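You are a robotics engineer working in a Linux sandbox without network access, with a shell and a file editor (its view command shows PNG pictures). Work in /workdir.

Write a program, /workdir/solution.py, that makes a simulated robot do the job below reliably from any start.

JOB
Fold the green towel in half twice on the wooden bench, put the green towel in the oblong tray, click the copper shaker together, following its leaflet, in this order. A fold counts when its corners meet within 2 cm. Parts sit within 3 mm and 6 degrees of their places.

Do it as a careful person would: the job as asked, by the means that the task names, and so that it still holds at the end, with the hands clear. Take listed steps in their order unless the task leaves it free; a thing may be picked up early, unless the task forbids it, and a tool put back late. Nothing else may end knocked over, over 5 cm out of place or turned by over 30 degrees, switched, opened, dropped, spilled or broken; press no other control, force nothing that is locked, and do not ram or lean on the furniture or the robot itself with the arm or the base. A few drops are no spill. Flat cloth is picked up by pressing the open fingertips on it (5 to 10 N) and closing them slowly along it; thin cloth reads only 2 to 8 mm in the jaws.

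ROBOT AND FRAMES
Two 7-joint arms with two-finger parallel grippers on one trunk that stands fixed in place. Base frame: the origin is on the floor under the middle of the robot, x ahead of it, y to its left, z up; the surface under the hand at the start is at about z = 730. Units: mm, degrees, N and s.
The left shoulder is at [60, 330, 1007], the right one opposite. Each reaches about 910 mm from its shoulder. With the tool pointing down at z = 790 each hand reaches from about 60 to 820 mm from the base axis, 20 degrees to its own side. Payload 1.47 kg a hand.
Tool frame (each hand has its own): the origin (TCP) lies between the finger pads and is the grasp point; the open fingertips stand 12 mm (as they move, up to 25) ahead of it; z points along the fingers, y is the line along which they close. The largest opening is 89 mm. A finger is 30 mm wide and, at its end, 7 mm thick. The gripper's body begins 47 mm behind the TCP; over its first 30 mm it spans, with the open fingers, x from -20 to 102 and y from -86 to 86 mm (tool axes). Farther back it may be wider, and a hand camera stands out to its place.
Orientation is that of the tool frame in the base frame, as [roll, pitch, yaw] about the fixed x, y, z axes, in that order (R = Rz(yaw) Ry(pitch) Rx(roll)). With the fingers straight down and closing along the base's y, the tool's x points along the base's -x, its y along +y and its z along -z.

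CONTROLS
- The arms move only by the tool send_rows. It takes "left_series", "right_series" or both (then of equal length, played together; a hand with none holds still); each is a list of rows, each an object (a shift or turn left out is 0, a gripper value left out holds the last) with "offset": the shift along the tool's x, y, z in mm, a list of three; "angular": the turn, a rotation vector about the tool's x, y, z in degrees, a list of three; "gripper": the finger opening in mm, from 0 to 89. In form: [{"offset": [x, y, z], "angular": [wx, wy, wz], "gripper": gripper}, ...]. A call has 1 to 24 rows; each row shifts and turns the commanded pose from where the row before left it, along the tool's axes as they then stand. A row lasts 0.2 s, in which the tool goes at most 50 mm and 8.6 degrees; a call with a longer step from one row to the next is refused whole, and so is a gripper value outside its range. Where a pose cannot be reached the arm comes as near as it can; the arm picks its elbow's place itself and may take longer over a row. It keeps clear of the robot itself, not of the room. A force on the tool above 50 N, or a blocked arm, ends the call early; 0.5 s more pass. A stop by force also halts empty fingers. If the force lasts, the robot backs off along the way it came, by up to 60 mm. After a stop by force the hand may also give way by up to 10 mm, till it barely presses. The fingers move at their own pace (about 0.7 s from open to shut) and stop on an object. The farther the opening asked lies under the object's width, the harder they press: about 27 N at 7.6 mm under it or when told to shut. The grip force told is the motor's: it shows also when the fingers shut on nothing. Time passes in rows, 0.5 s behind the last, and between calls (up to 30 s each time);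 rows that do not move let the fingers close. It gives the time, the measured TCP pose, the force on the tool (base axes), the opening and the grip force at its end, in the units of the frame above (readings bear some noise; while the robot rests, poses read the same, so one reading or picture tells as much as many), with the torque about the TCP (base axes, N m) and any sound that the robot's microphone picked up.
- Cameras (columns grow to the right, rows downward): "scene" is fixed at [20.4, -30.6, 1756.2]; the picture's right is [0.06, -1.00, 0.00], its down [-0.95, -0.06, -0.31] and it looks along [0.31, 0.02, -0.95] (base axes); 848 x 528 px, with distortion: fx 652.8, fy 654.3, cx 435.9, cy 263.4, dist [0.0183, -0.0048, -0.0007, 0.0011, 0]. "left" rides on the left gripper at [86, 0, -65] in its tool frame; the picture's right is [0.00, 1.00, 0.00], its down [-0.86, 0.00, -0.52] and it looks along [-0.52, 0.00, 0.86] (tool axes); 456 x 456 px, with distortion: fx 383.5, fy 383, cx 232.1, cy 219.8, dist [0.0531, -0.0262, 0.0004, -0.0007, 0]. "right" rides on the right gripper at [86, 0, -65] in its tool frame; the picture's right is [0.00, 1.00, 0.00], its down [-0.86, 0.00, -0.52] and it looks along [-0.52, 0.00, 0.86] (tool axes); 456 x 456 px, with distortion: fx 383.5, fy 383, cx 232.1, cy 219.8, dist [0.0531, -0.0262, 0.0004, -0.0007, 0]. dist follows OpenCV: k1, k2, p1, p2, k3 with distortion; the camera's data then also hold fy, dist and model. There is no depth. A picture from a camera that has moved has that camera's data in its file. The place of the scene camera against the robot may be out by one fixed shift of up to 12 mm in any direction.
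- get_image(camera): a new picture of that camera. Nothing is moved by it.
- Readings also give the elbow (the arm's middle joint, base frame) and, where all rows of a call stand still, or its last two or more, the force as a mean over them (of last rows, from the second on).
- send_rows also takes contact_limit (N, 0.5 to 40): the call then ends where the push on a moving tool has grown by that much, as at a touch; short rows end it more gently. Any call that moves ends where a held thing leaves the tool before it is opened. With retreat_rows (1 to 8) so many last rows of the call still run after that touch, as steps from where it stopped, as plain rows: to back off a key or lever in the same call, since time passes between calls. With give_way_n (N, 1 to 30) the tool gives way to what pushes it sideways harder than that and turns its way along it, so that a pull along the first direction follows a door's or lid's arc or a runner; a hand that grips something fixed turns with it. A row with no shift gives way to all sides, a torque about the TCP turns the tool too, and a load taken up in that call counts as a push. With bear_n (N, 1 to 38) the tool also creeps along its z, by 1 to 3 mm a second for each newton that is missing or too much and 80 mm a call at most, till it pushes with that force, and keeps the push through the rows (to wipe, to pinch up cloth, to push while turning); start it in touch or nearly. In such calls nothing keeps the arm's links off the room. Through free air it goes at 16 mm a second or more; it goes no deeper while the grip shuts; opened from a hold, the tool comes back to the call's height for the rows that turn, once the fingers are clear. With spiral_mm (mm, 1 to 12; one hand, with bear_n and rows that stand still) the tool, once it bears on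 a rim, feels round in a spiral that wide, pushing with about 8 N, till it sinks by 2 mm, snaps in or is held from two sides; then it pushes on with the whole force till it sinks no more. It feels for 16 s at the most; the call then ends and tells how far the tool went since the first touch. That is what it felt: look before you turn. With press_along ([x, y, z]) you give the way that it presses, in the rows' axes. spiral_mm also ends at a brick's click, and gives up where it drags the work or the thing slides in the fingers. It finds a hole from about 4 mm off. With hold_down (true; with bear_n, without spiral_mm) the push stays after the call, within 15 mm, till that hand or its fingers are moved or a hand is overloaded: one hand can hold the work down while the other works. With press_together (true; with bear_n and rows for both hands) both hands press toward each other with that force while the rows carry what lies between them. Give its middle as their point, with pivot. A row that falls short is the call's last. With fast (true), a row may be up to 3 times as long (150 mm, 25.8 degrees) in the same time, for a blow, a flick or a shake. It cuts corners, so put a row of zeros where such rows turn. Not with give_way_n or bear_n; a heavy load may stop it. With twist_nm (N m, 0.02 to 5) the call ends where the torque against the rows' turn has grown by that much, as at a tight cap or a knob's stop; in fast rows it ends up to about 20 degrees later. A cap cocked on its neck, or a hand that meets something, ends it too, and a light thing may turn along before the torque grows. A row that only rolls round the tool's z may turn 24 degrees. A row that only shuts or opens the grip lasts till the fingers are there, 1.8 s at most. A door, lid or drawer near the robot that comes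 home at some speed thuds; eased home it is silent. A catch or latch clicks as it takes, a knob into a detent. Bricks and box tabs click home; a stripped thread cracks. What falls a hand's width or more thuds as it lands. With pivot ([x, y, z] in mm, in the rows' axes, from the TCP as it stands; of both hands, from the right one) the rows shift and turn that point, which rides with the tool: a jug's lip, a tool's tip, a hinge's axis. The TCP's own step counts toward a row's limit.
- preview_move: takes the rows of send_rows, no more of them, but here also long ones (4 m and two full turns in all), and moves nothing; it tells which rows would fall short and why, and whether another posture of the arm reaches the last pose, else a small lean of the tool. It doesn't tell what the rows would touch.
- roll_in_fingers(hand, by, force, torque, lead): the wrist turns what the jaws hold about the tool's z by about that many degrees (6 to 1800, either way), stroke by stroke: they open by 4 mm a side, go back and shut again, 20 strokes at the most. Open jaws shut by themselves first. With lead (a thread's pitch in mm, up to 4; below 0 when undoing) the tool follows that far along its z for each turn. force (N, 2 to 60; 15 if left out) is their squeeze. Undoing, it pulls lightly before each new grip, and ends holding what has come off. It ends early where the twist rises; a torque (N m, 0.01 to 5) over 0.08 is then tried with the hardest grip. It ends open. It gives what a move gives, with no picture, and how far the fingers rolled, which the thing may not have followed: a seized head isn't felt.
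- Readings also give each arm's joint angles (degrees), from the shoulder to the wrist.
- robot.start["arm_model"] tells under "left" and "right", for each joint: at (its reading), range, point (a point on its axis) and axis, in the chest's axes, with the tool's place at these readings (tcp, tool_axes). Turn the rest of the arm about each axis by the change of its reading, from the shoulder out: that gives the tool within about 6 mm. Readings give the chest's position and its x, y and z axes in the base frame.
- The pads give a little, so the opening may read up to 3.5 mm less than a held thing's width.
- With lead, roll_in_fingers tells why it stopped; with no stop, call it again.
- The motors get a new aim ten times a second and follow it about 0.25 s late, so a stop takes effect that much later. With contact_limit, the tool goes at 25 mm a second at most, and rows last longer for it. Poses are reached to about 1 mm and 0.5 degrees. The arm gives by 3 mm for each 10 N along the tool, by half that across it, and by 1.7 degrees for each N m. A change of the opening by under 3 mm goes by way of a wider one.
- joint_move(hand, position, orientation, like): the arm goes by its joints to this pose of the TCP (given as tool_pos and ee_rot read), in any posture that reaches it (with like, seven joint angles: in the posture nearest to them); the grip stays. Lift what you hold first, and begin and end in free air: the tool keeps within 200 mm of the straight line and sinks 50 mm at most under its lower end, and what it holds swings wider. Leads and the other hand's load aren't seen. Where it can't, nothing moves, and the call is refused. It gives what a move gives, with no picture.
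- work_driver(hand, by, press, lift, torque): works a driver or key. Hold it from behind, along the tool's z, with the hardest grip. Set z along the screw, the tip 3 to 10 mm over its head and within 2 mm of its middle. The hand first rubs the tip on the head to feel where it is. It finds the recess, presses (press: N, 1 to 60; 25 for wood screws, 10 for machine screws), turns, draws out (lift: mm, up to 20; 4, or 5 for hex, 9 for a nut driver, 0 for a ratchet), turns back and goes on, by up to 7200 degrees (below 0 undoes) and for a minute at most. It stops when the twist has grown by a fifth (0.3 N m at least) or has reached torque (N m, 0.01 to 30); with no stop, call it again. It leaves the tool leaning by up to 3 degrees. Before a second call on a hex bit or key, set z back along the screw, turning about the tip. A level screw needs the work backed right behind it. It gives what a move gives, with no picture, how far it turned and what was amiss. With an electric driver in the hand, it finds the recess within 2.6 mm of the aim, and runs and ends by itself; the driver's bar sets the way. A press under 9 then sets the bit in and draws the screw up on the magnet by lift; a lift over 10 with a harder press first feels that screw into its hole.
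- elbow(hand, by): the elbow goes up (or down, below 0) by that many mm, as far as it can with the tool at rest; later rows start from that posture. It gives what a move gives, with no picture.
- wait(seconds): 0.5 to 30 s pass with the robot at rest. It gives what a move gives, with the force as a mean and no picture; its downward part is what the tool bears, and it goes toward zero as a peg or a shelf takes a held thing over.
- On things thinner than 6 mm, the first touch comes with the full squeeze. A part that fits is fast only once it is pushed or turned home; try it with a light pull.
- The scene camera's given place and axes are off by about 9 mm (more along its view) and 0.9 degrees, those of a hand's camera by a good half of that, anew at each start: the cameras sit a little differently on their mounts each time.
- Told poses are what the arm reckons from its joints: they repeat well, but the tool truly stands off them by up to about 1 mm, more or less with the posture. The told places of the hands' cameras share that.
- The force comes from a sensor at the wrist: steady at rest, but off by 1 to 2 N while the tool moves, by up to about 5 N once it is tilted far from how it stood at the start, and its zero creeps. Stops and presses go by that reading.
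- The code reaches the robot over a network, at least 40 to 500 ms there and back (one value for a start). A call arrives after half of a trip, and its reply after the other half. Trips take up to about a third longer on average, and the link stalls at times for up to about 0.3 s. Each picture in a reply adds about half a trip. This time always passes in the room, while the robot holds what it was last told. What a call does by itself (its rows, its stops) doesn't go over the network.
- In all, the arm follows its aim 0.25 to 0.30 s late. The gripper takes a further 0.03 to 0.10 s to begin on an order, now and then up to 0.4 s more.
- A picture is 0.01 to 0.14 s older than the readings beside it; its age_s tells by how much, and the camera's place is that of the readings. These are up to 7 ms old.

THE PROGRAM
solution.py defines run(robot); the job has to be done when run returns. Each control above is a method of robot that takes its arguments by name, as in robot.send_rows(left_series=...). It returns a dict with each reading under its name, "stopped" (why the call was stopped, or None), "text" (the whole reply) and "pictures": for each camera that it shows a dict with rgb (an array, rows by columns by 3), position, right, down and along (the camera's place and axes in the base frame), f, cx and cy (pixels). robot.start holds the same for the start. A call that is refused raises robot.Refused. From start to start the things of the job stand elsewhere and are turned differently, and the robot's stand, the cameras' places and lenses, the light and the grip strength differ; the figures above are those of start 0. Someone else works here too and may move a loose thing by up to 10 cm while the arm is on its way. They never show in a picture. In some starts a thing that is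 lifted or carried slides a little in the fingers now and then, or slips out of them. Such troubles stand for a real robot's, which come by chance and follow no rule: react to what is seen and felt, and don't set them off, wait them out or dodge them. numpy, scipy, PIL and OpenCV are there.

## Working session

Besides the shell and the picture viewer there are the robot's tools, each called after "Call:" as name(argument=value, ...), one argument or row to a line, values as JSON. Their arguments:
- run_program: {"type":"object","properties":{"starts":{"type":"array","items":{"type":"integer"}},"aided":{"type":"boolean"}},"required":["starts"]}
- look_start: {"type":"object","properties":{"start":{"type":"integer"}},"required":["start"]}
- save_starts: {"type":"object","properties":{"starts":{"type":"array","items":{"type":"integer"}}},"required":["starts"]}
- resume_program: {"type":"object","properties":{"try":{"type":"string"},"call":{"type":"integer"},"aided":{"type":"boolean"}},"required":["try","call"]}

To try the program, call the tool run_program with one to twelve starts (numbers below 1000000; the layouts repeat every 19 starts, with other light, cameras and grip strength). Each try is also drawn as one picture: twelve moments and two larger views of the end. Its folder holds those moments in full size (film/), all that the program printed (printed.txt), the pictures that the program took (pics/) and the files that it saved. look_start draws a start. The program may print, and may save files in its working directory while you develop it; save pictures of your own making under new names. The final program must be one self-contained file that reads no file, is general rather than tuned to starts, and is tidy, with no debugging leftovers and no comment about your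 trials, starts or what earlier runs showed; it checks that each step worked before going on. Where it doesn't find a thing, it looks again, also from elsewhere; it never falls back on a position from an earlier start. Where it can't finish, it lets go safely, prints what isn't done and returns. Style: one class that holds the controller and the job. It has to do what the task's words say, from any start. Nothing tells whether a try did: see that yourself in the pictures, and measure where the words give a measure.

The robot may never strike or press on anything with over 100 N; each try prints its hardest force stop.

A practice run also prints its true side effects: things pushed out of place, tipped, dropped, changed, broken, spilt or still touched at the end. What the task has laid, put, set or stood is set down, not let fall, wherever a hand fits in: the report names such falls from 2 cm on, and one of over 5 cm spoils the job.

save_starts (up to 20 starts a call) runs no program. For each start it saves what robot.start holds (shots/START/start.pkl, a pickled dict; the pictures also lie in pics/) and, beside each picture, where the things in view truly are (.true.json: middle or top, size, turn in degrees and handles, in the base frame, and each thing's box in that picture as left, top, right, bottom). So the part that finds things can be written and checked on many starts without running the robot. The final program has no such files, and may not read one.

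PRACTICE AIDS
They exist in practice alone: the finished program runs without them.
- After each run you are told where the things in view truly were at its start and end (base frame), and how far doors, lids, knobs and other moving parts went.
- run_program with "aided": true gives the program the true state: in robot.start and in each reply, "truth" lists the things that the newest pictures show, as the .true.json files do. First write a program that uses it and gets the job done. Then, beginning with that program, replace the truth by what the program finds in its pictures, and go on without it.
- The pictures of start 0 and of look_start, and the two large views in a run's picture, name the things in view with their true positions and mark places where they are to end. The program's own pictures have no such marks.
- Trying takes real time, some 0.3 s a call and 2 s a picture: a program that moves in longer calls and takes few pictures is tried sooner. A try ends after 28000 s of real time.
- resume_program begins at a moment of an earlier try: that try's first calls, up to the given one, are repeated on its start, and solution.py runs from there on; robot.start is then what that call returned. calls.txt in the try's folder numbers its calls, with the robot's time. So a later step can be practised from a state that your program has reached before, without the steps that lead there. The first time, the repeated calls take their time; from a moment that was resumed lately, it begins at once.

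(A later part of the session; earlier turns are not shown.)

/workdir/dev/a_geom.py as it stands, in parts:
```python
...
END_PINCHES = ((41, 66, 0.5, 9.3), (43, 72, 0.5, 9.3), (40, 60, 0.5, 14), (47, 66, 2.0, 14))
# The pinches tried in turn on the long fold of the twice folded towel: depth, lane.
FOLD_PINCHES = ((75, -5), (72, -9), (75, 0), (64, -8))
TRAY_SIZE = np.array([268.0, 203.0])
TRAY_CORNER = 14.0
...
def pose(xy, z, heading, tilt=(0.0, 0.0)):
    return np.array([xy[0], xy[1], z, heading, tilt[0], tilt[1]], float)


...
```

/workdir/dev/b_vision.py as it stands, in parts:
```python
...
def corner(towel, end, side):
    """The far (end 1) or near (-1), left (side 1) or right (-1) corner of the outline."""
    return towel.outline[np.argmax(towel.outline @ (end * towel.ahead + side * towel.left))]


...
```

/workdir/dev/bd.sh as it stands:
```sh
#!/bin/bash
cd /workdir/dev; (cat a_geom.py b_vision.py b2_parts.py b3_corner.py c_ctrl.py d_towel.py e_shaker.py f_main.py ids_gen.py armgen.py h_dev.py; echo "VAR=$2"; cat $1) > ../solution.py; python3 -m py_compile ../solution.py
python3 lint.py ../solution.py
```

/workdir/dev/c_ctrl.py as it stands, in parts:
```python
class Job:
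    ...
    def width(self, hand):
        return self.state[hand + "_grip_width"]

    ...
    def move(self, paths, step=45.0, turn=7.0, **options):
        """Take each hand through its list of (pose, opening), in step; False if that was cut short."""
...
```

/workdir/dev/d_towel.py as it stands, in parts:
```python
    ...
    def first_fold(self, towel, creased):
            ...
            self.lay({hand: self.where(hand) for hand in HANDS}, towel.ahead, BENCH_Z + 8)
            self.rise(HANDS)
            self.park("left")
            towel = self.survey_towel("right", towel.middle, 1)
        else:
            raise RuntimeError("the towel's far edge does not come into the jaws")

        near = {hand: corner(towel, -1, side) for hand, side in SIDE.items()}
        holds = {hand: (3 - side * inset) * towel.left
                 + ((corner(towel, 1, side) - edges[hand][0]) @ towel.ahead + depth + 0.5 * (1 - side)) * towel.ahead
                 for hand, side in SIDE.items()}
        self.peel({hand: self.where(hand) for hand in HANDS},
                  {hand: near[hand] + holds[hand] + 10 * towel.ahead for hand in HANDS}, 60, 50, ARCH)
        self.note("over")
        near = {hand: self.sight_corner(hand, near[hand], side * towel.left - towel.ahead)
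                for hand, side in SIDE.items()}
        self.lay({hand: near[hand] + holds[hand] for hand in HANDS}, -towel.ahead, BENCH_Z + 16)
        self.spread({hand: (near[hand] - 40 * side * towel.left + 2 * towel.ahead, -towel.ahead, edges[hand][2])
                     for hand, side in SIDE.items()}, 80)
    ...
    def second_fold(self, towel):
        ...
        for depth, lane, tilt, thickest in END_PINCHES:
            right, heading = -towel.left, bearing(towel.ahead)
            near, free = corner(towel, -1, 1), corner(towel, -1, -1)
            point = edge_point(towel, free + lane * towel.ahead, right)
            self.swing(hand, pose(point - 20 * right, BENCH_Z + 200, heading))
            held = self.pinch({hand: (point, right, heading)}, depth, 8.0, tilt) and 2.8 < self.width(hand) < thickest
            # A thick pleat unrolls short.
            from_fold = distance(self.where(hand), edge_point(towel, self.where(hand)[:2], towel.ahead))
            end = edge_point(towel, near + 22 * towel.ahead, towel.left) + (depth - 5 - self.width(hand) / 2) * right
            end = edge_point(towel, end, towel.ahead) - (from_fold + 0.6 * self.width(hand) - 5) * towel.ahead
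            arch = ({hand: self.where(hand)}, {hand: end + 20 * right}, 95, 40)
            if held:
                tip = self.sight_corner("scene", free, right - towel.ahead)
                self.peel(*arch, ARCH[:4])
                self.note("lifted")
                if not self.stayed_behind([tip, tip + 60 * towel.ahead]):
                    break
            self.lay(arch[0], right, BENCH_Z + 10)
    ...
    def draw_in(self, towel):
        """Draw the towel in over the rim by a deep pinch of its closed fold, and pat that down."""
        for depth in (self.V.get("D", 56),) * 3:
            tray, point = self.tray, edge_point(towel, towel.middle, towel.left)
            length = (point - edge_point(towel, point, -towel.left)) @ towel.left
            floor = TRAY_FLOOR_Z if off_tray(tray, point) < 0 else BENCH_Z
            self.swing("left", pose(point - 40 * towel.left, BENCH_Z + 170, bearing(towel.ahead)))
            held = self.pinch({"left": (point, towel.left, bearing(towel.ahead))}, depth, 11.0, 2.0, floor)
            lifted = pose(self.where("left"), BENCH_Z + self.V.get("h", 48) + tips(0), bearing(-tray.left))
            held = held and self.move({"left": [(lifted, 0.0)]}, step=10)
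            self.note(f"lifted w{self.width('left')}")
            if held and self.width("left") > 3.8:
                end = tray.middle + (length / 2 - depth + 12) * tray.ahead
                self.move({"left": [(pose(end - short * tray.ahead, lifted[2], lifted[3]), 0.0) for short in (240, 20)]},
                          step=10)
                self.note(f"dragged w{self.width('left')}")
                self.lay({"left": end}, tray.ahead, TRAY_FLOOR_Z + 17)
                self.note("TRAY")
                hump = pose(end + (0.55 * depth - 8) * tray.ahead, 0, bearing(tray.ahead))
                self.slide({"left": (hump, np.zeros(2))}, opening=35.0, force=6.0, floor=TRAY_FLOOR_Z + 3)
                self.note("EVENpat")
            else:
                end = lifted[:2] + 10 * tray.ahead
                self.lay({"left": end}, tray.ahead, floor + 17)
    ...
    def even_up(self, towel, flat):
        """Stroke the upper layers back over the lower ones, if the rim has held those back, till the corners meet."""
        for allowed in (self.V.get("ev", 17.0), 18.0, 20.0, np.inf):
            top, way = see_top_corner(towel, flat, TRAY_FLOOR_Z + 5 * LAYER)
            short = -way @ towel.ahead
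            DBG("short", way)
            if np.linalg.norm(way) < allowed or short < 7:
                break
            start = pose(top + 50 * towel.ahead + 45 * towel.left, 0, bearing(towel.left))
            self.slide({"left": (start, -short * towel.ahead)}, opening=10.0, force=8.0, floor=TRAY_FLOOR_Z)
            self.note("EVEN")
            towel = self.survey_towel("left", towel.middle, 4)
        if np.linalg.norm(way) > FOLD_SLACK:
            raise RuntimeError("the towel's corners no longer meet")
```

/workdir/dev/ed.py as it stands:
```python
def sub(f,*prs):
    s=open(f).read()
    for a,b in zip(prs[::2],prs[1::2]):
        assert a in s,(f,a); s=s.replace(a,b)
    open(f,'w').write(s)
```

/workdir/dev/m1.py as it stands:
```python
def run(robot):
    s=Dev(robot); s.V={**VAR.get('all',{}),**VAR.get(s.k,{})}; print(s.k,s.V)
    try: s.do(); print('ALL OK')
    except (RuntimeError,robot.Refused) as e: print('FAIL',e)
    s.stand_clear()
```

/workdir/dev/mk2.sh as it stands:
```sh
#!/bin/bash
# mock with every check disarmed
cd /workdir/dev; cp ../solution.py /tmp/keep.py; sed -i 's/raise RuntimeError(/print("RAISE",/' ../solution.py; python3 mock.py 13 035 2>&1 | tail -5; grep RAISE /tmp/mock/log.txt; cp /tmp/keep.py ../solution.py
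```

View /workdir/my/a.png

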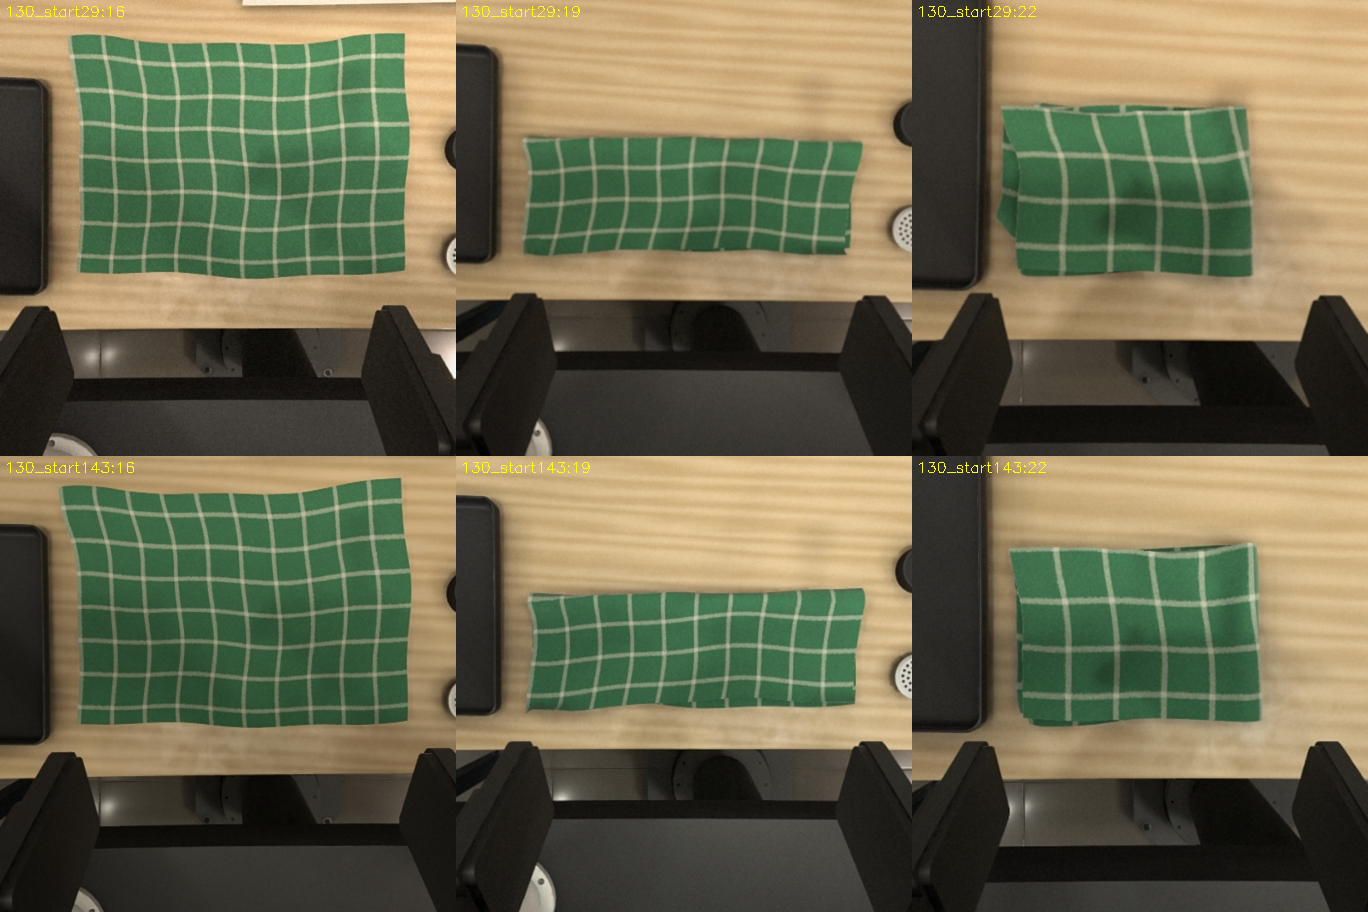

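```bash
cd /workdir/runs; for d in $(ls -d *_start10 *_start29 *_start48 *_start67 *_start86 *_start105 *_start124 *_start143 *_start162 | sort); do if [ -f $d/log.txt ] && grep -q FOLD1 $d/log.txt; then echo "== $d $(grep -o 'usual = .*' $d/solution.py | head -1) | $(grep -A2 'holds = ' $d/solution.py | grep -o 'depth [+-].*' | head -1) $(grep -o 'spare = .*' $d/solution.py | head -1)"; grep -E "towel (pinched|down|FOLD1|FOLD2)" $d/log.txt | head -6 | sed -E 's/ NL \[[^]]*\]//; s/top.*span/span/' | awk '!/pinched w\[[0-9.]*\] /' | cut -c1-130; fi; done 2>/dev/null | tail -90
```

```text
  towel FOLD2 FL-NL [-25, -2, 2] NR-NL [-24, -11, 5] FR-NR [3, 10, -2] span 27 26
== 057_start29  | depth - 2.5 - 2 * side) * towel.ahead spare = 7.0, 3.0
  towel pinched w[2.9, 3.1] FL-NL [286, -17, 10] NR-NL [11, -422, 0] FR-NR [282, 48, 10] span 490 490
  towel down FL-NL [47, 4, 6] NR-NL [1, -422, 0] FR-NR [62, 10, 14] span 429 428
  towel FOLD1 FL-NL [-32, -7, 3] NR-NL [-1, -420, 0] FR-NR [2, 1, 5] span 420 420
  towel down FL-NL [-33, -5, 1] NR-NL [-19, -55, 32] FR-NR [-2, -5, 6] span 74 64
  towel FOLD2 FL-NL [-32, -4, 1] NR-NL [-43, -15, 9] FR-NR [0, 16, -5] span 46 46
== 058_start29  | depth - 2.5 - 2 * side) * towel.ahead spare = 7.0, 3.0
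  towel pinched w[2.9, 2.9] FL-NL [273, 5, 11] NR-NL [8, -423, 0] FR-NR [282, 30, 11] span 504 503
  towel down FL-NL [48, -2, 12] NR-NL [4, -422, 0] FR-NR [54, 11, 16] span 422 422
  towel FOLD1 FL-NL [-28, -7, 4] NR-NL [-5, -421, 0] FR-NR [0, 2, 3] span 421 421
== 060_start29  | depth - 2.5 - 2 * side + self.V.get("SH", 0) * (side > 0)) * towel.ahead spare = 7.0, 3.0
  towel pinched w[2.9, 3.6] FL-NL [265, 6, 7] NR-NL [6, -423, 0] FR-NR [270, 20, 3] span 501 501
  towel down FL-NL [45, 4, 13] NR-NL [8, -418, 0] FR-NR [41, 6, 6] span 424 424
  towel FOLD1 FL-NL [-9, 0, 14] NR-NL [2, -418, 0] FR-NR [5, 3, 11] span 418 418
== 061_start29  | depth - 2.5 - 2 * side + self.V.get("SH", 0) * (side > 0)) * towel.ahead spare = 7.0, 3.0
  towel pinched w[2.9, 2.9] FL-NL [271, 4, 14] NR-NL [7, -422, 0] FR-NR [282, 29, 10] span 501 501
  towel down FL-NL [71, 9, 11] NR-NL [11, -414, 0] FR-NR [57, 13, 13] span 427 427
  towel FOLD1 FL-NL [-30, -16, 5] NR-NL [37, -415, 0] FR-NR [2, 3, 5] span 417 417
== 069_start48 usual = 38.0, 28 if creased else 55 | depth - 2.5 - 2 * side) * towel.ahead spare = 4.0, 3.0
  towel pinched w[2.9, 2.9] FL-NL [269, 5, 0] NR-NL [4, -422, 0] FR-NR [261, 12, 1] span 503 503
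  towel down FL-NL [34, 1, 5] NR-NL [2, -422, 0] FR-NR [39, 4, 6] span 424 424
  towel FOLD1 FL-NL [0, 1, 12] NR-NL [-2, -421, 0] FR-NR [11, 4, 13] span 422 422
  towel down FL-NL [-4, 1, 7] NR-NL [4, -58, 14] FR-NR [5, 4, 10] span 60 60
  towel FOLD2 FL-NL [-5, 1, 3] NR-NL [-1, -1, 11] FR-NR [3, 3, -4] span 11 7
== 086_start29 usual = 38.0, 28 if creased else 55 | depth - 2.5 - 2 * side) * towel.ahead spare = 4.0, 3.5
  towel pinched w[2.9, 4.3] FL-NL [261, -1, 14] NR-NL [4, -422, 0] FR-NR [260, 15, 2] span 493 493
  towel down FL-NL [31, -5, 19] NR-NL [-23, -421, 0] FR-NR [56, 4, 7] span 422 422
  towel FOLD1 FL-NL [-30, -6, 5] NR-NL [-25, -419, 0] FR-NR [1, 7, 15] span 420 420
  towel down FL-NL [-30, -6, 5] NR-NL [-12, -407, 2] FR-NR [5, 8, 30] span 407 407
== 090_start67 usual = 38.0, 28 if creased else 55 | depth - 3 - 2.5 * side) * towel.ahead 
  towel pinched w[2.9, 3.1] FL-NL [264, -4, 11] NR-NL [9, -423, 0] FR-NR [258, 17, 2] span 491 490
  towel down FL-NL [42, -4, 17] NR-NL [8, -416, 0] FR-NR [45, 7, 7] span 416 416
  towel FOLD1 FL-NL [-17, 1, 3] NR-NL [29, -419, 0] FR-NR [-3, 13, 16] span 423 423
== 091_start67 usual = 38.0, 28 if creased else 55 | depth - 3 - 2.5 * side) * towel.ahead 
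  towel down FL-NL [44, -1, 22] NR-NL [2, -422, 0] FR-NR [48, 5, 15] span 424 423
  towel FOLD1 FL-NL [-1, -1, 9] NR-NL [-7, -422, 0] FR-NR [7, 6, 14] span 422 422
== 094_start86 usual = 38.0, 28 if creased else 55 | depth - 3 - 2.5 * side) * towel.ahead 
  towel pinched w[2.8, 2.8] FL-NL [261, -1, 0] NR-NL [-7, -423, 0] FR-NR [268, 8, 2] span 500 500
  towel down FL-NL [31, 3, 14] NR-NL [-3, -422, 0] FR-NR [45, 4, 16] span 427 426
  towel FOLD1 FL-NL [-6, 0, 12] NR-NL [-3, -422, 0] FR-NR [5, 4, 12] span 422 422
  towel down FL-NL [-8, 1, 10] NR-NL [-5, -63, 19] FR-NR [11, 31, 29] span 66 64
  towel FOLD2 FL-NL [-10, 1, 2] NR-NL [-21, -3, 10] FR-NR [3, 7, -10] span 23 21
== 103_start105 usual = 38.0, 28 if creased else 55 | depth - 3 - 2.5 * side) * towel.ahead 
  towel pinched w[2.7, 2.7] FL-NL [265, 0, 9] NR-NL [7, -421, 0] FR-NR [259, 11, 2] span 494 494
  towel down FL-NL [35, 2, 23] NR-NL [1, -421, 0] FR-NR [38, 6, 17] span 425 424
  towel FOLD1 FL-NL [-4, 0, 7] NR-NL [1, -420, 0] FR-NR [2, 5, 13] span 420 420
  towel down FL-NL [-3, 0, 7] NR-NL [16, -411, 5] FR-NR [11, 14, 28] span 411 411
== 122_start29 usual = 38.0, 28 if creased else 55 | depth - 3.5 - 3 * side) * towel.ahead 
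  towel pinched w[2.9, 2.9] FL-NL [261, 4, 0] NR-NL [3, -422, 0] FR-NR [269, 14, 3] span 498 498
  towel down FL-NL [30, 3, 14] NR-NL [-4, -421, 0] FR-NR [46, 5, 17] span 426 425
  towel FOLD1 FL-NL [-7, -1, 15] NR-NL [-12, -421, 0] FR-NR [-2, 3, 10] span 421 421
  towel down FL-NL [-13, -1, 10] NR-NL [-3, -61, 8] FR-NR [-4, 15, 32] span 62 61
  towel FOLD2 FL-NL [-15, 0, 2] NR-NL [-17, -7, 12] FR-NR [-2, 7, -9] span 22 19
== 123_start105 usual = 38.0, 28 if creased else 55 | depth - 3.5 - 3 * side) * towel.ahead 
  towel pinched w[3.4, 4.6] FL-NL [268, 4, 2] NR-NL [4, -422, 0] FR-NR [265, 12, 1] span 501 501
  towel down FL-NL [36, 5, 15] NR-NL [3, -422, 0] FR-NR [41, 5, 15] span 429 428
  towel FOLD1 FL-NL [-4, 3, 11] NR-NL [-1, -420, 0] FR-NR [1, 5, 12] span 423 423
  towel down FL-NL [-6, 3, 7] NR-NL [7, -65, 11] FR-NR [2, 15, 31] span 69 69
  towel FOLD2 FL-NL [-7, 4, 2] NR-NL [-8, -6, 8] FR-NR [-1, 6, -4] span 13 10
== 123_start143 usual = 38.0, 28 if creased else 55 | depth - 3.5 - 3 * side) * towel.ahead 
  towel pinched w[3.6, 4.0] FL-NL [268, 7, 3] NR-NL [4, -421, 0] FR-NR [260, 14, 2] span 503 503
  towel down FL-NL [35, 4, 18] NR-NL [3, -422, 0] FR-NR [37, 6, 17] span 428 427
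  towel FOLD1 FL-NL [-9, 2, 9] NR-NL [2, -420, 0] FR-NR [5, 6, 13] span 422 422
  towel down FL-NL [-11, 1, 6] NR-NL [4, -60, 13] FR-NR [11, 28, 28] span 63 63
  towel FOLD2 FL-NL [-12, 2, 0] NR-NL [-10, 0, 8] FR-NR [1, 5, -7] span 13 12
== 125_start143 usual = 38.0, 28 if creased else 55 | depth - 4.5 - 4 * side) * towel.ahead 
  towel pinched w[2.8, 4.8] FL-NL [274, 1, 0] NR-NL [8, -422, 0] FR-NR [266, 15, 1] span 500 500
  towel down FL-NL [17, -5, 10] NR-NL [3, -422, 0] FR-NR [43, 5, 16] span 422 422
  towel FOLD1 FL-NL [-14, -2, 12] NR-NL [0, -422, 0] FR-NR [-2, 3, 10] span 422 422
  towel down FL-NL [-15, -1, 4] NR-NL [3, -62, 18] FR-NR [1, 23, 28] span 65 64
  towel FOLD2 FL-NL [-18, -1, 0] NR-NL [-13, -7, 10] FR-NR [-2, 7, -8] span 18 18
== 125_start29 usual = 38.0, 28 if creased else 55 | depth - 4.5 - 4 * side) * towel.ahead 
  towel pinched w[2.9, 2.9] FL-NL [261, 9, 3] NR-NL [3, -423, 0] FR-NR [272, 23, 3] span 503 503
  towel down FL-NL [26, 4, 17] NR-NL [-2, -420, 0] FR-NR [51, 6, 17] span 425 425
  towel FOLD1 FL-NL [-14, 0, 12] NR-NL [-2, -417, 0] FR-NR [3, 3, 11] span 417 417
  towel down FL-NL [-19, 0, 8] NR-NL [-2, -65, 7] FR-NR [9, 14, 37] span 68 67
  towel FOLD2 FL-NL [-23, 0, 0] NR-NL [-17, -8, 10] FR-NR [1, 9, -7] span 23 23
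== 130_start143 usual = 38.0, 28 if creased else 55 | depth + 0.5 * (1 - side)) * towel.ahead 
  towel pinched w[2.8, 3.2] FL-NL [271, 7, 4] NR-NL [2, -421, 0] FR-NR [260, 16, 1] span 506 506
  towel down FL-NL [42, 3, 18] NR-NL [-5, -421, 0] FR-NR [39, 7, 16] span 427 427
  towel FOLD1 FL-NL [-16, 0, 10] NR-NL [-5, -420, 0] FR-NR [5, 5, 13] span 420 420
  towel down FL-NL [-18, 0, 6] NR-NL [4, -59, 13] FR-NR [10, 28, 30] span 63 63
  towel FOLD2 FL-NL [-20, 0, 0] NR-NL [-12, 3, 9] FR-NR [3, 5, -8] span 20 20
== 130_start29 usual = 38.0, 28 if creased else 55 | depth + 0.5 * (1 - side)) * towel.ahead 
  towel pinched w[2.9, 3.1] FL-NL [262, -13, 12] NR-NL [1, -422, 0] FR-NR [257, 10, 2] span 486 486
  towel down FL-NL [36, -10, 25] NR-NL [-1, -422, 0] FR-NR [36, 8, 16] span 422 422
  towel FOLD1 FL-NL [-15, -2, 7] NR-NL [-2, -419, 0] FR-NR [-7, 10, 15] span 419 419
  towel down FL-NL [-15, -2, 5] NR-NL [5, -55, 15] FR-NR [39, 31, -2] span 63 63
  towel FOLD2 FL-NL [-16, 1, 0] NR-NL [-10, -1, 12] FR-NR [44, -18, -9] span 54 54
```

```bash
cd /workdir/dev; cat > /tmp/e.py <<'E'
from ed import sub
sub('d_towel.py','''        holds = {hand: (3 - side * inset) * towel.left
                 + ((corner(towel, 1, side) - edges[hand][0]) @ towel.ahead + depth + 0.5 * (1 - side)) * towel.ahead
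''','''        pleats = {"left": depth - (4.5 if creased else 0.0), "right": depth + 2.5}
        holds = {hand: (3 - side * inset) * towel.left
                 + ((corner(towel, 1, side) - edges[hand][0]) @ towel.ahead + pleats[hand]) * towel.ahead
''',
'(depth - 5 - self.width(hand) / 2) * right','(depth - 2 - self.width(hand) / 2) * right',
'0.6 * self.width(hand) - 5)','0.6 * self.width(hand) - 2)',
'''for allowed in (self.V.get("ev", 17.0), 18.0, 20.0, np.inf):''','''for allowed in (12.0, 14.0, 17.0, np.inf):''',
'if np.linalg.norm(way) < allowed or short < 7:','if short < allowed:',
'(self.V.get("D", 56),) * 3','(60, 66, 54)','self.V.get("h", 48)','48',
'''                self.move({"left": [(pose(end - short * tray.ahead, lifted[2], lifted[3]), 0.0) for short in (240, 20)]},
                          step=10)
''','''                way = [pose(end - short * tray.ahead, lifted[2], lifted[3]) for short in (240, 20)]
                self.move({"left": [(p, 0.0) for p in way]}, step=10)
''')
sub('a_geom.py','''# The pinches tried in turn on the long fold of the twice folded towel: depth, lane.
FOLD_PINCHES = ((75, -5), (72, -9), (75, 0), (64, -8))
''','')
E
PYTHONPATH=. python3 /tmp/e.py; ./bd.sh m1.py "{'all':dict(shaker=0)}"; ./mk2.sh
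```

```text
mock calls 170
RAISE the towel does not turn toward the tray
RAISE the tray does not turn
RAISE the towel's corners no longer meet
```

Call:
run_program(
  starts=[29,143,67,107,14,1,104,2,4,5,6,18],
  aided=true,
)

```text
start 29: the program ran to its end; ended at 401 s after 185 calls; force stops 0; side effects: none; picture: runs/131_start29/film.png
truly, at the start (base frame, mm): green towel middle [451.0, 96.0, 731.0], its own corners [[603.0, 313.0, 731.0], [307.0, 310.0, 734.0], [302.0, -111.0, 731.0], [602.0, -110.0, 732.0]], 100% lying open; wooden bench top [549.0, -201.0, 730.0], turned 90.0 degrees; tray top [432.0, 408.0, 734.0], turned -91.0 degrees; shaker boot middle [479.0, -192.0, 739.0], turned -111.0 degrees; shaker tin middle [436.0, -315.0, 774.0], turned -77.0 degrees; strainer middle [346.0, -190.0, 737.0], turned 67.0 degrees; shaker dome middle [568.0, -259.0, 751.0], turned -180.0 degrees; shaker cap middle [281.0, -282.0, 739.0], turned -101.0 degrees; blue box inner wall middle [428.0, -401.0, 731.0], turned to 0.0 degrees (shut 90.0, open 0.0); blue box wall top middle [428.0, -428.0, 731.0], turned to -0.0 degrees (shut 90.0, open 0.0); blue box left front ear middle [544.0, -454.0, 731.0], turned to -0.0 degrees (shut 90.0, open 0.0); blue box front wall middle [428.0, -455.0, 731.0], turned to -0.0 degrees (shut 90.0, open 0.0); brandy middle [612.0, -380.0, 739.0], turned -90.0 degrees; curacao middle [612.0, -485.0, 739.0], turned -90.0 degrees; blue box right front ear middle [313.0, -454.0, 731.0], turned to -0.0 degrees (shut 90.0, open 0.0); blue box left side middle [544.0, -566.0, 731.0], turned to 0.0 degrees (shut 90.0, open 0.0)
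truly, at the end (base frame, mm): green towel middle [436.0, 435.0, 740.0], its own corners [[331.0, 369.0, 736.0], [331.0, 375.0, 735.0], [341.0, 369.0, 744.0], [330.0, 374.0, 738.0]], 25% lying open; wooden bench top [549.0, -201.0, 730.0], turned 90.0 degrees; tray top [433.0, 433.0, 734.0], turned -92.0 degrees; shaker boot middle [479.0, -192.0, 739.0], turned -111.0 degrees; shaker tin middle [436.0, -315.0, 774.0], turned -77.0 degrees; strainer middle [346.0, -190.0, 737.0], turned 67.0 degrees; shaker dome middle [568.0, -259.0, 751.0], turned -180.0 degrees; shaker cap middle [281.0, -282.0, 739.0], turned -101.0 degrees; blue box right front ear middle [313.0, -454.0, 731.0], turned to -0.0 degrees (shut 90.0, open 0.0); blue box right side middle [313.0, -566.0, 731.0], turned to 0.0 degrees (shut 90.0, open 0.0); blue box front wall middle [428.0, -455.0, 731.0], turned to -0.0 degrees (shut 90.0, open 0.0); oblong tray middle [433.0, 433.0, 740.0], turned -92.0 degrees; blue box wall top middle [428.0, -428.0, 731.0], turned to -0.0 degrees (shut 90.0, open 0.0); blue box inner wall middle [428.0, -401.0, 731.0], turned to 0.0 degrees (shut 90.0, open 0.0); ring handle middle [405.0, 630.0, 760.0], turned 90.0 degrees; blue box middle [428.0, -566.0, 731.0], turned -180.0 degrees
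truly, parts that move: blue box inner wall turns from 90 (shut) to 0 (open) degrees: 0 at the start, 0 to 0 on the way, 0 at the end; blue box wall top turns from 90 (shut) to 0 (open) degrees: -0 at the start, -0 to -0 on the way, -0 at the end; blue box left front ear turns from 90 (shut) to 0 (open) degrees: -0 at the start, -0 to -0 on the way, -0 at the end; blue box front wall turns from 90 (shut) to 0 (open) degrees: -0 at the start, -0 to -0 on the way, -0 at the end; blue box right front ear turns from 90 (shut) to 0 (open) degrees: -0 at the start, -0 to -0 on the way, -0 at the end; blue box left side turns from 90 (shut) to 0 (open) degrees: 0 at the start, 0 to 0 on the way, 0 at the end; blue box right side turns from 90 (shut) to 0 (open) degrees: 0 at the start, 0 to 0 on the way, 0 at the end; blue box right back ear turns from 90 (shut) to 0 (open) degrees: 0 at the start, 0 to 0 on the way, 0 at the end

start 143: the program ran to its end; ended at 363 s after 188 calls; force stops 0; side effects: none; picture: runs/131_start143/film.png
truly, at the start (base frame, mm): green towel middle [451.0, 96.0, 731.0], its own corners [[603.0, 313.0, 731.0], [307.0, 310.0, 734.0], [302.0, -111.0, 731.0], [602.0, -110.0, 732.0]], 100% lying open; wooden bench top [549.0, -201.0, 730.0], turned 90.0 degrees; tray top [432.0, 408.0, 734.0], turned -91.0 degrees; shaker boot middle [479.0, -192.0, 739.0], turned -111.0 degrees; shaker tin middle [436.0, -315.0, 774.0], turned -77.0 degrees; strainer middle [346.0, -190.0, 737.0], turned 67.0 degrees; shaker dome middle [568.0, -259.0, 751.0], turned -180.0 degrees; shaker cap middle [281.0, -282.0, 739.0], turned -101.0 degrees; blue box inner wall middle [428.0, -401.0, 731.0], turned to 0.0 degrees (shut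 90.0, open 0.0); blue box wall top middle [428.0, -428.0, 731.0], turned to -0.0 degrees (shut 90.0, open 0.0); blue box front wall middle [428.0, -455.0, 731.0], turned to -0.0 degrees (shut 90.0, open 0.0); brandy middle [612.0, -380.0, 739.0], turned -90.0 degrees; blue box right front ear middle [313.0, -454.0, 731.0], turned to -0.0 degrees (shut 90.0, open 0.0); blue box left front ear middle [544.0, -454.0, 731.0], turned to -0.0 degrees (shut 90.0, open 0.0); shaker leaflet middle [752.0, -120.0, 863.0], turned -90.0 degrees
truly, at the end (base frame, mm): green towel middle [441.0, 435.0, 739.0], its own corners [[338.0, 363.0, 737.0], [341.0, 368.0, 735.0], [346.0, 361.0, 744.0], [339.0, 364.0, 738.0]], 26% lying open; wooden bench top [549.0, -201.0, 730.0], turned 90.0 degrees; tray top [433.0, 433.0, 734.0], turned -91.0 degrees; shaker boot middle [479.0, -192.0, 739.0], turned -111.0 degrees; shaker tin middle [436.0, -315.0, 774.0], turned -77.0 degrees; strainer middle [346.0, -190.0, 737.0], turned 67.0 degrees; shaker dome middle [568.0, -259.0, 751.0], turned -180.0 degrees; shaker cap middle [281.0, -282.0, 739.0], turned -101.0 degrees; blue box right front ear middle [313.0, -454.0, 731.0], turned to -0.0 degrees (shut 90.0, open 0.0); blue box right side middle [313.0, -566.0, 731.0], turned to 0.0 degrees (shut 90.0, open 0.0); blue box front wall middle [428.0, -455.0, 731.0], turned to -0.0 degrees (shut 90.0, open 0.0); oblong tray middle [433.0, 433.0, 740.0], turned -91.0 degrees; blue box wall top middle [428.0, -428.0, 731.0], turned to -0.0 degrees (shut 90.0, open 0.0); blue box inner wall middle [428.0, -401.0, 731.0], turned to 0.0 degrees (shut 90.0, open 0.0); ring handle middle [405.0, 630.0, 760.0], turned 90.0 degrees; blue box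 middle [428.0, -566.0, 731.0], turned -180.0 degrees
truly, parts that move: blue box inner wall turns from 90 (shut) to 0 (open) degrees: 0 at the start, 0 to 0 on the way, 0 at the end; blue box wall top turns from 90 (shut) to 0 (open) degrees: -0 at the start, -0 to -0 on the way, -0 at the end; blue box front wall turns from 90 (shut) to 0 (open) degrees: -0 at the start, -0 to -0 on the way, -0 at the end; blue box right front ear turns from 90 (shut) to 0 (open) degrees: -0 at the start, -0 to -0 on the way, -0 at the end; blue box left front ear turns from 90 (shut) to 0 (open) degrees: -0 at the start, -0 to -0 on the way, -0 at the end; blue box right side turns from 90 (shut) to 0 (open) degrees: 0 at the start, 0 to 0 on the way, 0 at the end; blue box right back ear turns from 90 (shut) to 0 (open) degrees: 0 at the start, 0 to 0 on the way, 0 at the end; blue box back wall turns from 90 (shut) to 0 (open) degrees: -0 at the start, -0 to -0 on the way, -0 at the end

start 67: the program ran to its end; ended at 470 s after 227 calls; force stops 0; side effects: none; picture: runs/131_start67/film.png
truly, at the start (base frame, mm): green towel middle [451.0, 96.0, 731.0], its own corners [[603.0, 313.0, 731.0], [307.0, 310.0, 734.0], [302.0, -111.0, 731.0], [602.0, -110.0, 732.0]], 100% lying open; wooden bench top [549.0, -201.0, 730.0], turned 90.0 degrees; tray top [432.0, 408.0, 734.0], turned -91.0 degrees; shaker boot middle [479.0, -192.0, 739.0], turned -111.0 degrees; shaker tin middle [436.0, -315.0, 774.0], turned -77.0 degrees; strainer middle [346.0, -190.0, 737.0], turned 67.0 degrees; shaker dome middle [568.0, -259.0, 751.0], turned -180.0 degrees; shaker cap middle [281.0, -282.0, 739.0], turned -101.0 degrees; blue box inner wall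 middle [428.0, -401.0, 731.0], turned to 0.0 degrees (shut 90.0, open 0.0); blue box wall top middle [428.0, -428.0, 731.0], turned to -0.0 degrees (shut 90.0, open 0.0); blue box front wall middle [428.0, -455.0, 731.0], turned to -0.0 degrees (shut 90.0, open 0.0); blue box right front ear middle [313.0, -454.0, 731.0], turned to -0.0 degrees (shut 90.0, open 0.0); blue box left front ear middle [544.0, -454.0, 731.0], turned to -0.0 degrees (shut 90.0, open 0.0); brandy middle [612.0, -380.0, 739.0], turned -90.0 degrees; curacao middle [612.0, -485.0, 739.0], turned -90.0 degrees; blue box middle [428.0, -566.0, 731.0], turned -180.0 degrees
truly, at the end (base frame, mm): green towel middle [429.0, 434.0, 741.0], its own corners [[323.0, 364.0, 739.0], [323.0, 373.0, 735.0], [327.0, 368.0, 745.0], [352.0, 396.0, 738.0]], 24% lying open; wooden bench top [549.0, -201.0, 730.0], turned 90.0 degrees; tray top [432.0, 428.0, 734.0], turned -90.0 degrees; shaker boot middle [479.0, -192.0, 739.0], turned -111.0 degrees; shaker tin middle [436.0, -315.0, 774.0], turned -77.0 degrees; strainer middle [346.0, -190.0, 737.0], turned 67.0 degrees; shaker dome middle [568.0, -259.0, 751.0], turned -180.0 degrees; shaker cap middle [281.0, -282.0, 739.0], turned -101.0 degrees; blue box right front ear middle [313.0, -454.0, 731.0], turned to -0.0 degrees (shut 90.0, open 0.0); blue box right side middle [313.0, -566.0, 731.0], turned to 0.0 degrees (shut 90.0, open 0.0); blue box front wall middle [428.0, -455.0, 731.0], turned to -0.0 degrees (shut 90.0, open 0.0); oblong tray middle [432.0, 428.0, 740.0], turned -90.0 degrees; blue box wall top middle [428.0, -428.0, 731.0], turned to -0.0 degrees (shut 90.0, open 0.0); blue box inner wall middle [428.0, -401.0, 731.0],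 turned to 0.0 degrees (shut 90.0, open 0.0); ring handle middle [405.0, 630.0, 760.0], turned 90.0 degrees; blue box middle [428.0, -566.0, 731.0], turned -180.0 degrees
truly, parts that move: blue box inner wall turns from 90 (shut) to 0 (open) degrees: 0 at the start, 0 to 0 on the way, 0 at the end; blue box wall top turns from 90 (shut) to 0 (open) degrees: -0 at the start, -0 to -0 on the way, -0 at the end; blue box front wall turns from 90 (shut) to 0 (open) degrees: -0 at the start, -0 to -0 on the way, -0 at the end; blue box right front ear turns from 90 (shut) to 0 (open) degrees: -0 at the start, -0 to -0 on the way, -0 at the end; blue box left front ear turns from 90 (shut) to 0 (open) degrees: -0 at the start, -0 to -0 on the way, -0 at the end; blue box right side turns from 90 (shut) to 0 (open) degrees: 0 at the start, 0 to 0 on the way, 0 at the end; blue box right back ear turns from 90 (shut) to 0 (open) degrees: 0 at the start, 0 to 0 on the way, 0 at the end; blue box back wall turns from 90 (shut) to 0 (open) degrees: -0 at the start, -0 to -0 on the way, -0 at the end

start 107: the program ran to its end; ended at 363 s after 164 calls; force stops 0; side effects: none; picture: runs/131_start107/film.png
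truly, at the start (base frame, mm): green towel middle [628.0, -33.0, 731.0], its own corners [[782.0, 183.0, 731.0], [483.0, 182.0, 731.0], [481.0, -240.0, 731.0], [780.0, -237.0, 737.0]], 100% lying open; wooden bench top [699.0, -301.0, 730.0], turned 90.0 degrees; tray top [627.0, 312.0, 734.0], turned -92.0 degrees; shaker boot middle [593.0, -330.0, 739.0], turned -48.0 degrees; shaker tin middle [471.0, -272.0, 774.0], turned -22.0 degrees; strainer middle [492.0, -374.0, 737.0], turned 16.0 degrees; shaker dome middle [708.0, -354.0, 751.0], turned 151.0 degrees; shaker cap middle [629.0, -421.0, 739.0], turned -102.0 degrees; blue box right front ear middle [463.0, -554.0, 731.0], turned to -0.0 degrees (shut 90.0, open 0.0); blue box inner wall middle [578.0, -501.0, 731.0], turned to 0.0 degrees (shut 90.0, open 0.0); blue box wall top middle [578.0, -528.0, 731.0], turned to -0.0 degrees (shut 90.0, open 0.0); blue box front wall middle [578.0, -555.0, 731.0], turned to -0.0 degrees (shut 90.0, open 0.0); blue box right side middle [463.0, -666.0, 731.0], turned to 0.0 degrees (shut 90.0, open 0.0)
truly, at the end (base frame, mm): green towel middle [626.0, 311.0, 740.0], its own corners [[530.0, 235.0, 737.0], [530.0, 236.0, 735.0], [533.0, 236.0, 742.0], [527.0, 235.0, 738.0]], 26% lying open; wooden bench top [699.0, -301.0, 730.0], turned 90.0 degrees; tray top [623.0, 310.0, 734.0], turned -91.0 degrees; shaker boot middle [593.0, -330.0, 739.0], turned -48.0 degrees; shaker tin middle [471.0, -272.0, 774.0], turned -22.0 degrees; strainer middle [492.0, -374.0, 737.0], turned 16.0 degrees; shaker dome middle [708.0, -354.0, 751.0], turned 151.0 degrees; shaker cap middle [629.0, -421.0, 739.0], turned -102.0 degrees; blue box right front ear middle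 [463.0, -554.0, 731.0], turned to -0.0 degrees (shut 90.0, open 0.0); ring handle middle [555.0, 530.0, 760.0], turned 90.0 degrees; blue box right side middle [463.0, -666.0, 731.0], turned to 0.0 degrees (shut 90.0, open 0.0); blue box inner wall middle [578.0, -501.0, 731.0], turned to 0.0 degrees (shut 90.0, open 0.0); blue box wall top middle [578.0, -528.0, 731.0], turned to -0.0 degrees (shut 90.0, open 0.0); blue box front wall middle [578.0, -555.0, 731.0], turned to -0.0 degrees (shut 90.0, open 0.0)
truly, parts that move: blue box right front ear turns from 90 (shut) to 0 (open) degrees: -0 at the start, -0 to -0 on the way, -0 at the end; blue box inner wall turns from 90 (shut) to 0 (open) degrees: 0 at the start, 0 to 0 on the way, 0 at the end; blue box wall top turns from 90 (shut) to 0 (open) degrees: -0 at the start, -0 to -0 on the way, -0 at the end; blue box front wall turns from 90 (shut) to 0 (open) degrees: -0 at the start, -0 to -0 on the way, -0 at the end; blue box right side turns from 90 (shut) to 0 (open) degrees: 0 at the start, 0 to 0 on the way, 0 at the end; blue box left front ear turns from 90 (shut) to 0 (open) degrees: -0 at the start, -0 to -0 on the way, -0 at the end

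start 14: the program ran to its end; ended at 323 s after 150 calls; force stops 0; side effects: none; picture: runs/131_start14/film.png
truly, at the start (base frame, mm): green towel middle [457.0, 92.0, 731.0], its own corners [[616.0, 305.0, 731.0], [316.0, 311.0, 731.0], [305.0, -112.0, 731.0], [604.0, -117.0, 732.0]], 100% lying open; wooden bench top [549.0, -201.0, 730.0], turned 90.0 degrees; tray top [491.0, 415.0, 734.0], turned -89.0 degrees; shaker boot middle [418.0, -222.0, 739.0], turned -20.0 degrees; shaker tin middle [519.0, -294.0, 774.0], turned 166.0 degrees; strainer middle [425.0, -321.0, 737.0], turned 69.0 degrees; shaker dome middle [523.0, -195.0, 751.0], turned -98.0 degrees; shaker cap middle [303.0, -345.0, 739.0], turned -48.0 degrees; blue box inner wall middle [428.0, -401.0, 731.0], turned to 0.0 degrees (shut 90.0, open 0.0); blue box wall top middle [428.0, -428.0, 731.0], turned to -0.0 degrees (shut 90.0, open 0.0); blue box front wall middle [428.0, -455.0, 731.0], turned to -0.0 degrees (shut 90.0, open 0.0); blue box right front ear middle [313.0, -454.0, 731.0], turned to -0.0 degrees (shut 90.0, open 0.0); blue box left front ear middle [544.0, -454.0, 731.0], turned to -0.0 degrees (shut 90.0, open 0.0); brandy middle [612.0, -380.0, 739.0], turned -90.0 degrees
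truly, at the end (base frame, mm): green towel middle [494.0, 422.0, 739.0], its own corners [[408.0, 335.0, 735.0], [404.0, 341.0, 735.0], [405.0, 342.0, 741.0], [395.0, 345.0, 740.0]], 27% lying open; tray top [482.0, 416.0, 734.0], turned -89.0 degrees; shaker boot middle [418.0, -222.0, 739.0], turned -20.0 degrees; shaker tin middle [519.0, -294.0, 774.0], turned 166.0 degrees; strainer middle [425.0, -321.0, 737.0], turned 69.0 degrees; shaker dome middle [523.0, -195.0, 751.0], turned -98.0 degrees; shaker cap middle [303.0, -345.0, 739.0], turned -48.0 degrees; blue box right front ear middle [313.0, -454.0, 731.0], turned to -0.0 degrees (shut 90.0, open 0.0); blue box right side middle [313.0, -566.0, 731.0], turned to 0.0 degrees (shut 90.0, open 0.0); blue box front wall middle [428.0, -455.0, 731.0], turned to -0.0 degrees (shut 90.0, open 0.0); blue box wall top middle [428.0, -428.0, 731.0], turned to -0.0 degrees (shut 90.0, open 0.0); blue box inner wall middle [428.0, -401.0, 731.0], turned to 0.0 degrees (shut 90.0, open 0.0); ring handle middle [405.0, 630.0, 760.0], turned 90.0 degrees; blue box middle [428.0, -566.0, 731.0], turned -180.0 degrees; oblong tray middle [482.0, 416.0, 740.0], turned -89.0 degrees; blue box right back ear middle [313.0, -676.0, 731.0], turned to 0.0 degrees (shut 90.0, open 0.0)
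truly, parts that move: blue box inner wall turns from 90 (shut) to 0 (open) degrees: 0 at the start, 0 to 0 on the way, 0 at the end; blue box wall top turns from 90 (shut) to 0 (open) degrees: -0 at the start, -0 to -0 on the way, -0 at the end; blue box front wall turns from 90 (shut) to 0 (open) degrees: -0 at the start, -0 to -0 on the way, -0 at the end; blue box right front ear turns from 90 (shut) to 0 (open) degrees: -0 at the start, -0 to -0 on the way, -0 at the end; blue box left front ear turns from 90 (shut) to 0 (open) degrees: -0 at the start, -0 to -0 on the way, -0 at the end; blue box right side turns from 90 (shut) to 0 (open) degrees: 0 at the start, 0 to 0 on the way, 0 at the end; blue box left side turns from 90 (shut) to 0 (open) degrees: 0 at the start, 0 to 0 on the way, 0 at the end; blue box right back ear turns from 90 (shut) to 0 (open) degrees: 0 at the start, 0 to 0 on the way, 0 at the end

start 1: the program ran to its end; ended at 314 s after 150 calls; force stops 0; side effects: none; picture: runs/131_start1/film.png
truly, at the start (base frame, mm): green towel middle [537.0, 39.0, 731.0], its own corners [[690.0, 255.0, 731.0], [390.0, 253.0, 731.0], [390.0, -170.0, 731.0], [690.0, -166.0, 732.0]], 100% lying open; wooden bench top [649.0, -251.0, 730.0], turned 90.0 degrees; tray top [541.0, 354.0, 734.0], turned -89.0 degrees; shaker boot middle [499.0, -354.0, 739.0], turned -81.0 degrees; shaker tin middle [654.0, -279.0, 774.0], turned 81.0 degrees; strainer middle [495.0, -266.0, 737.0], turned -4.0 degrees; shaker dome middle [405.0, -267.0, 751.0], turned -80.0 degrees; shaker cap middle [381.0, -362.0, 739.0], turned -176.0 degrees; blue box inner wall middle [528.0, -451.0, 731.0], turned to 0.0 degrees (shut 90.0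, open 0.0); blue box wall top middle [528.0, -478.0, 731.0], turned to -0.0 degrees (shut 90.0, open 0.0); blue box front wall middle [528.0, -505.0, 731.0], turned to -0.0 degrees (shut 90.0, open 0.0); blue box right front ear middle [413.0, -504.0, 731.0], turned to -0.0 degrees (shut 90.0, open 0.0); brandy middle [712.0, -429.0, 739.0], turned -90.0 degrees; blue box left front ear middle [644.0, -504.0, 731.0], turned to -0.0 degrees (shut 90.0, open 0.0); oblong tray middle [541.0, 354.0, 740.0], turned -89.0 degrees; curacao middle [712.0, -534.0, 739.0], turned -90.0 degrees
truly, at the end (base frame, mm): green towel middle [547.0, 356.0, 739.0], its own corners [[452.0, 278.0, 737.0], [458.0, 277.0, 735.0], [455.0, 276.0, 740.0], [453.0, 274.0, 739.0]], 27% lying open; tray top [541.0, 359.0, 734.0], turned -90.0 degrees; shaker boot middle [499.0, -354.0, 739.0], turned -81.0 degrees; shaker tin middle [654.0, -279.0, 774.0], turned 81.0 degrees; strainer middle [495.0, -266.0, 737.0], turned -4.0 degrees; shaker dome middle [405.0, -267.0, 751.0], turned -80.0 degrees; shaker cap middle [381.0, -362.0, 739.0], turned -176.0 degrees; blue box right side middle [413.0, -616.0, 731.0], turned to 0.0 degrees (shut 90.0, open 0.0); ring handle middle [505.0, 580.0, 760.0], turned 90.0 degrees; blue box inner wall middle [528.0, -451.0, 731.0], turned to 0.0 degrees (shut 90.0, open 0.0); oblong tray middle [541.0, 359.0, 740.0], turned -90.0 degrees; cover ring middle [505.0, 655.0, 736.0], turned 90.0 degrees; green shot cup middle [590.0, 580.0, 758.0], turned 90.0 degrees
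truly, parts that move: blue box inner wall turns from 90 (shut) to 0 (open) degrees: 0 at the start, 0 to 0 on the way, 0 at the end; blue box wall top turns from 90 (shut) to 0 (open) degrees: -0 at the start, -0 to -0 on the way, -0 at the end; blue box front wall turns from 90 (shut) to 0 (open) degrees: -0 at the start, -0 to -0 on the way, -0 at the end; blue box right front ear turns from 90 (shut) to 0 (open) degrees: -0 at the start, -0 to -0 on the way, -0 at the end; blue box left front ear turns from 90 (shut) to 0 (open) degrees: -0 at the start, -0 to -0 on the way, -0 at the end; blue box right side turns from 90 (shut) to 0 (open) degrees: 0 at the start, 0 to 0 on the way, 0 at the end; blue box left side turns from 90 (shut) to 0 (open) degrees: 0 at the start, 0 to 0 on the way, 0 at the end

start 104: the program ran to its end; ended at 309 s after 157 calls; force stops 0; side effects: none; picture: runs/131_start104/film.png
truly, at the start (base frame, mm): green towel middle [534.0, 84.0, 731.0], its own corners [[697.0, 295.0, 731.0], [397.0, 305.0, 731.0], [378.0, -117.0, 731.0], [678.0, -127.0, 732.0]], 100% lying open; wooden bench top [649.0, -201.0, 730.0], turned 90.0 degrees; shaker boot middle [574.0, -214.0, 739.0], turned 88.0 degrees; shaker tin middle [545.0, -310.0, 774.0], turned -145.0 degrees; strainer middle [430.0, -239.0, 737.0], turned 93.0 degrees; shaker dome middle [692.0, -240.0, 751.0], turned 143.0 degrees; shaker cap middle [414.0, -318.0, 739.0], turned 138.0 degrees; blue box inner wall middle [528.0, -401.0, 731.0], turned to 0.0 degrees (shut 90.0, open 0.0); blue box wall top middle [528.0, -428.0, 731.0], turned to -0.0 degrees (shut 90.0, open 0.0); blue box front wall middle [528.0, -455.0, 731.0], turned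 to -0.0 degrees (shut 90.0, open 0.0); brandy middle [712.0, -379.0, 739.0], turned -90.0 degrees; blue box left front ear middle [644.0, -454.0, 731.0], turned to -0.0 degrees (shut 90.0, open 0.0); blue box right front ear middle [413.0, -454.0, 731.0], turned to -0.0 degrees (shut 90.0, open 0.0); curacao middle [712.0, -484.0, 739.0], turned -90.0 degrees; blue box middle [528.0, -566.0, 731.0], turned -180.0 degrees; blue box left side middle [644.0, -566.0, 731.0], turned to 0.0 degrees (shut 90.0, open 0.0)
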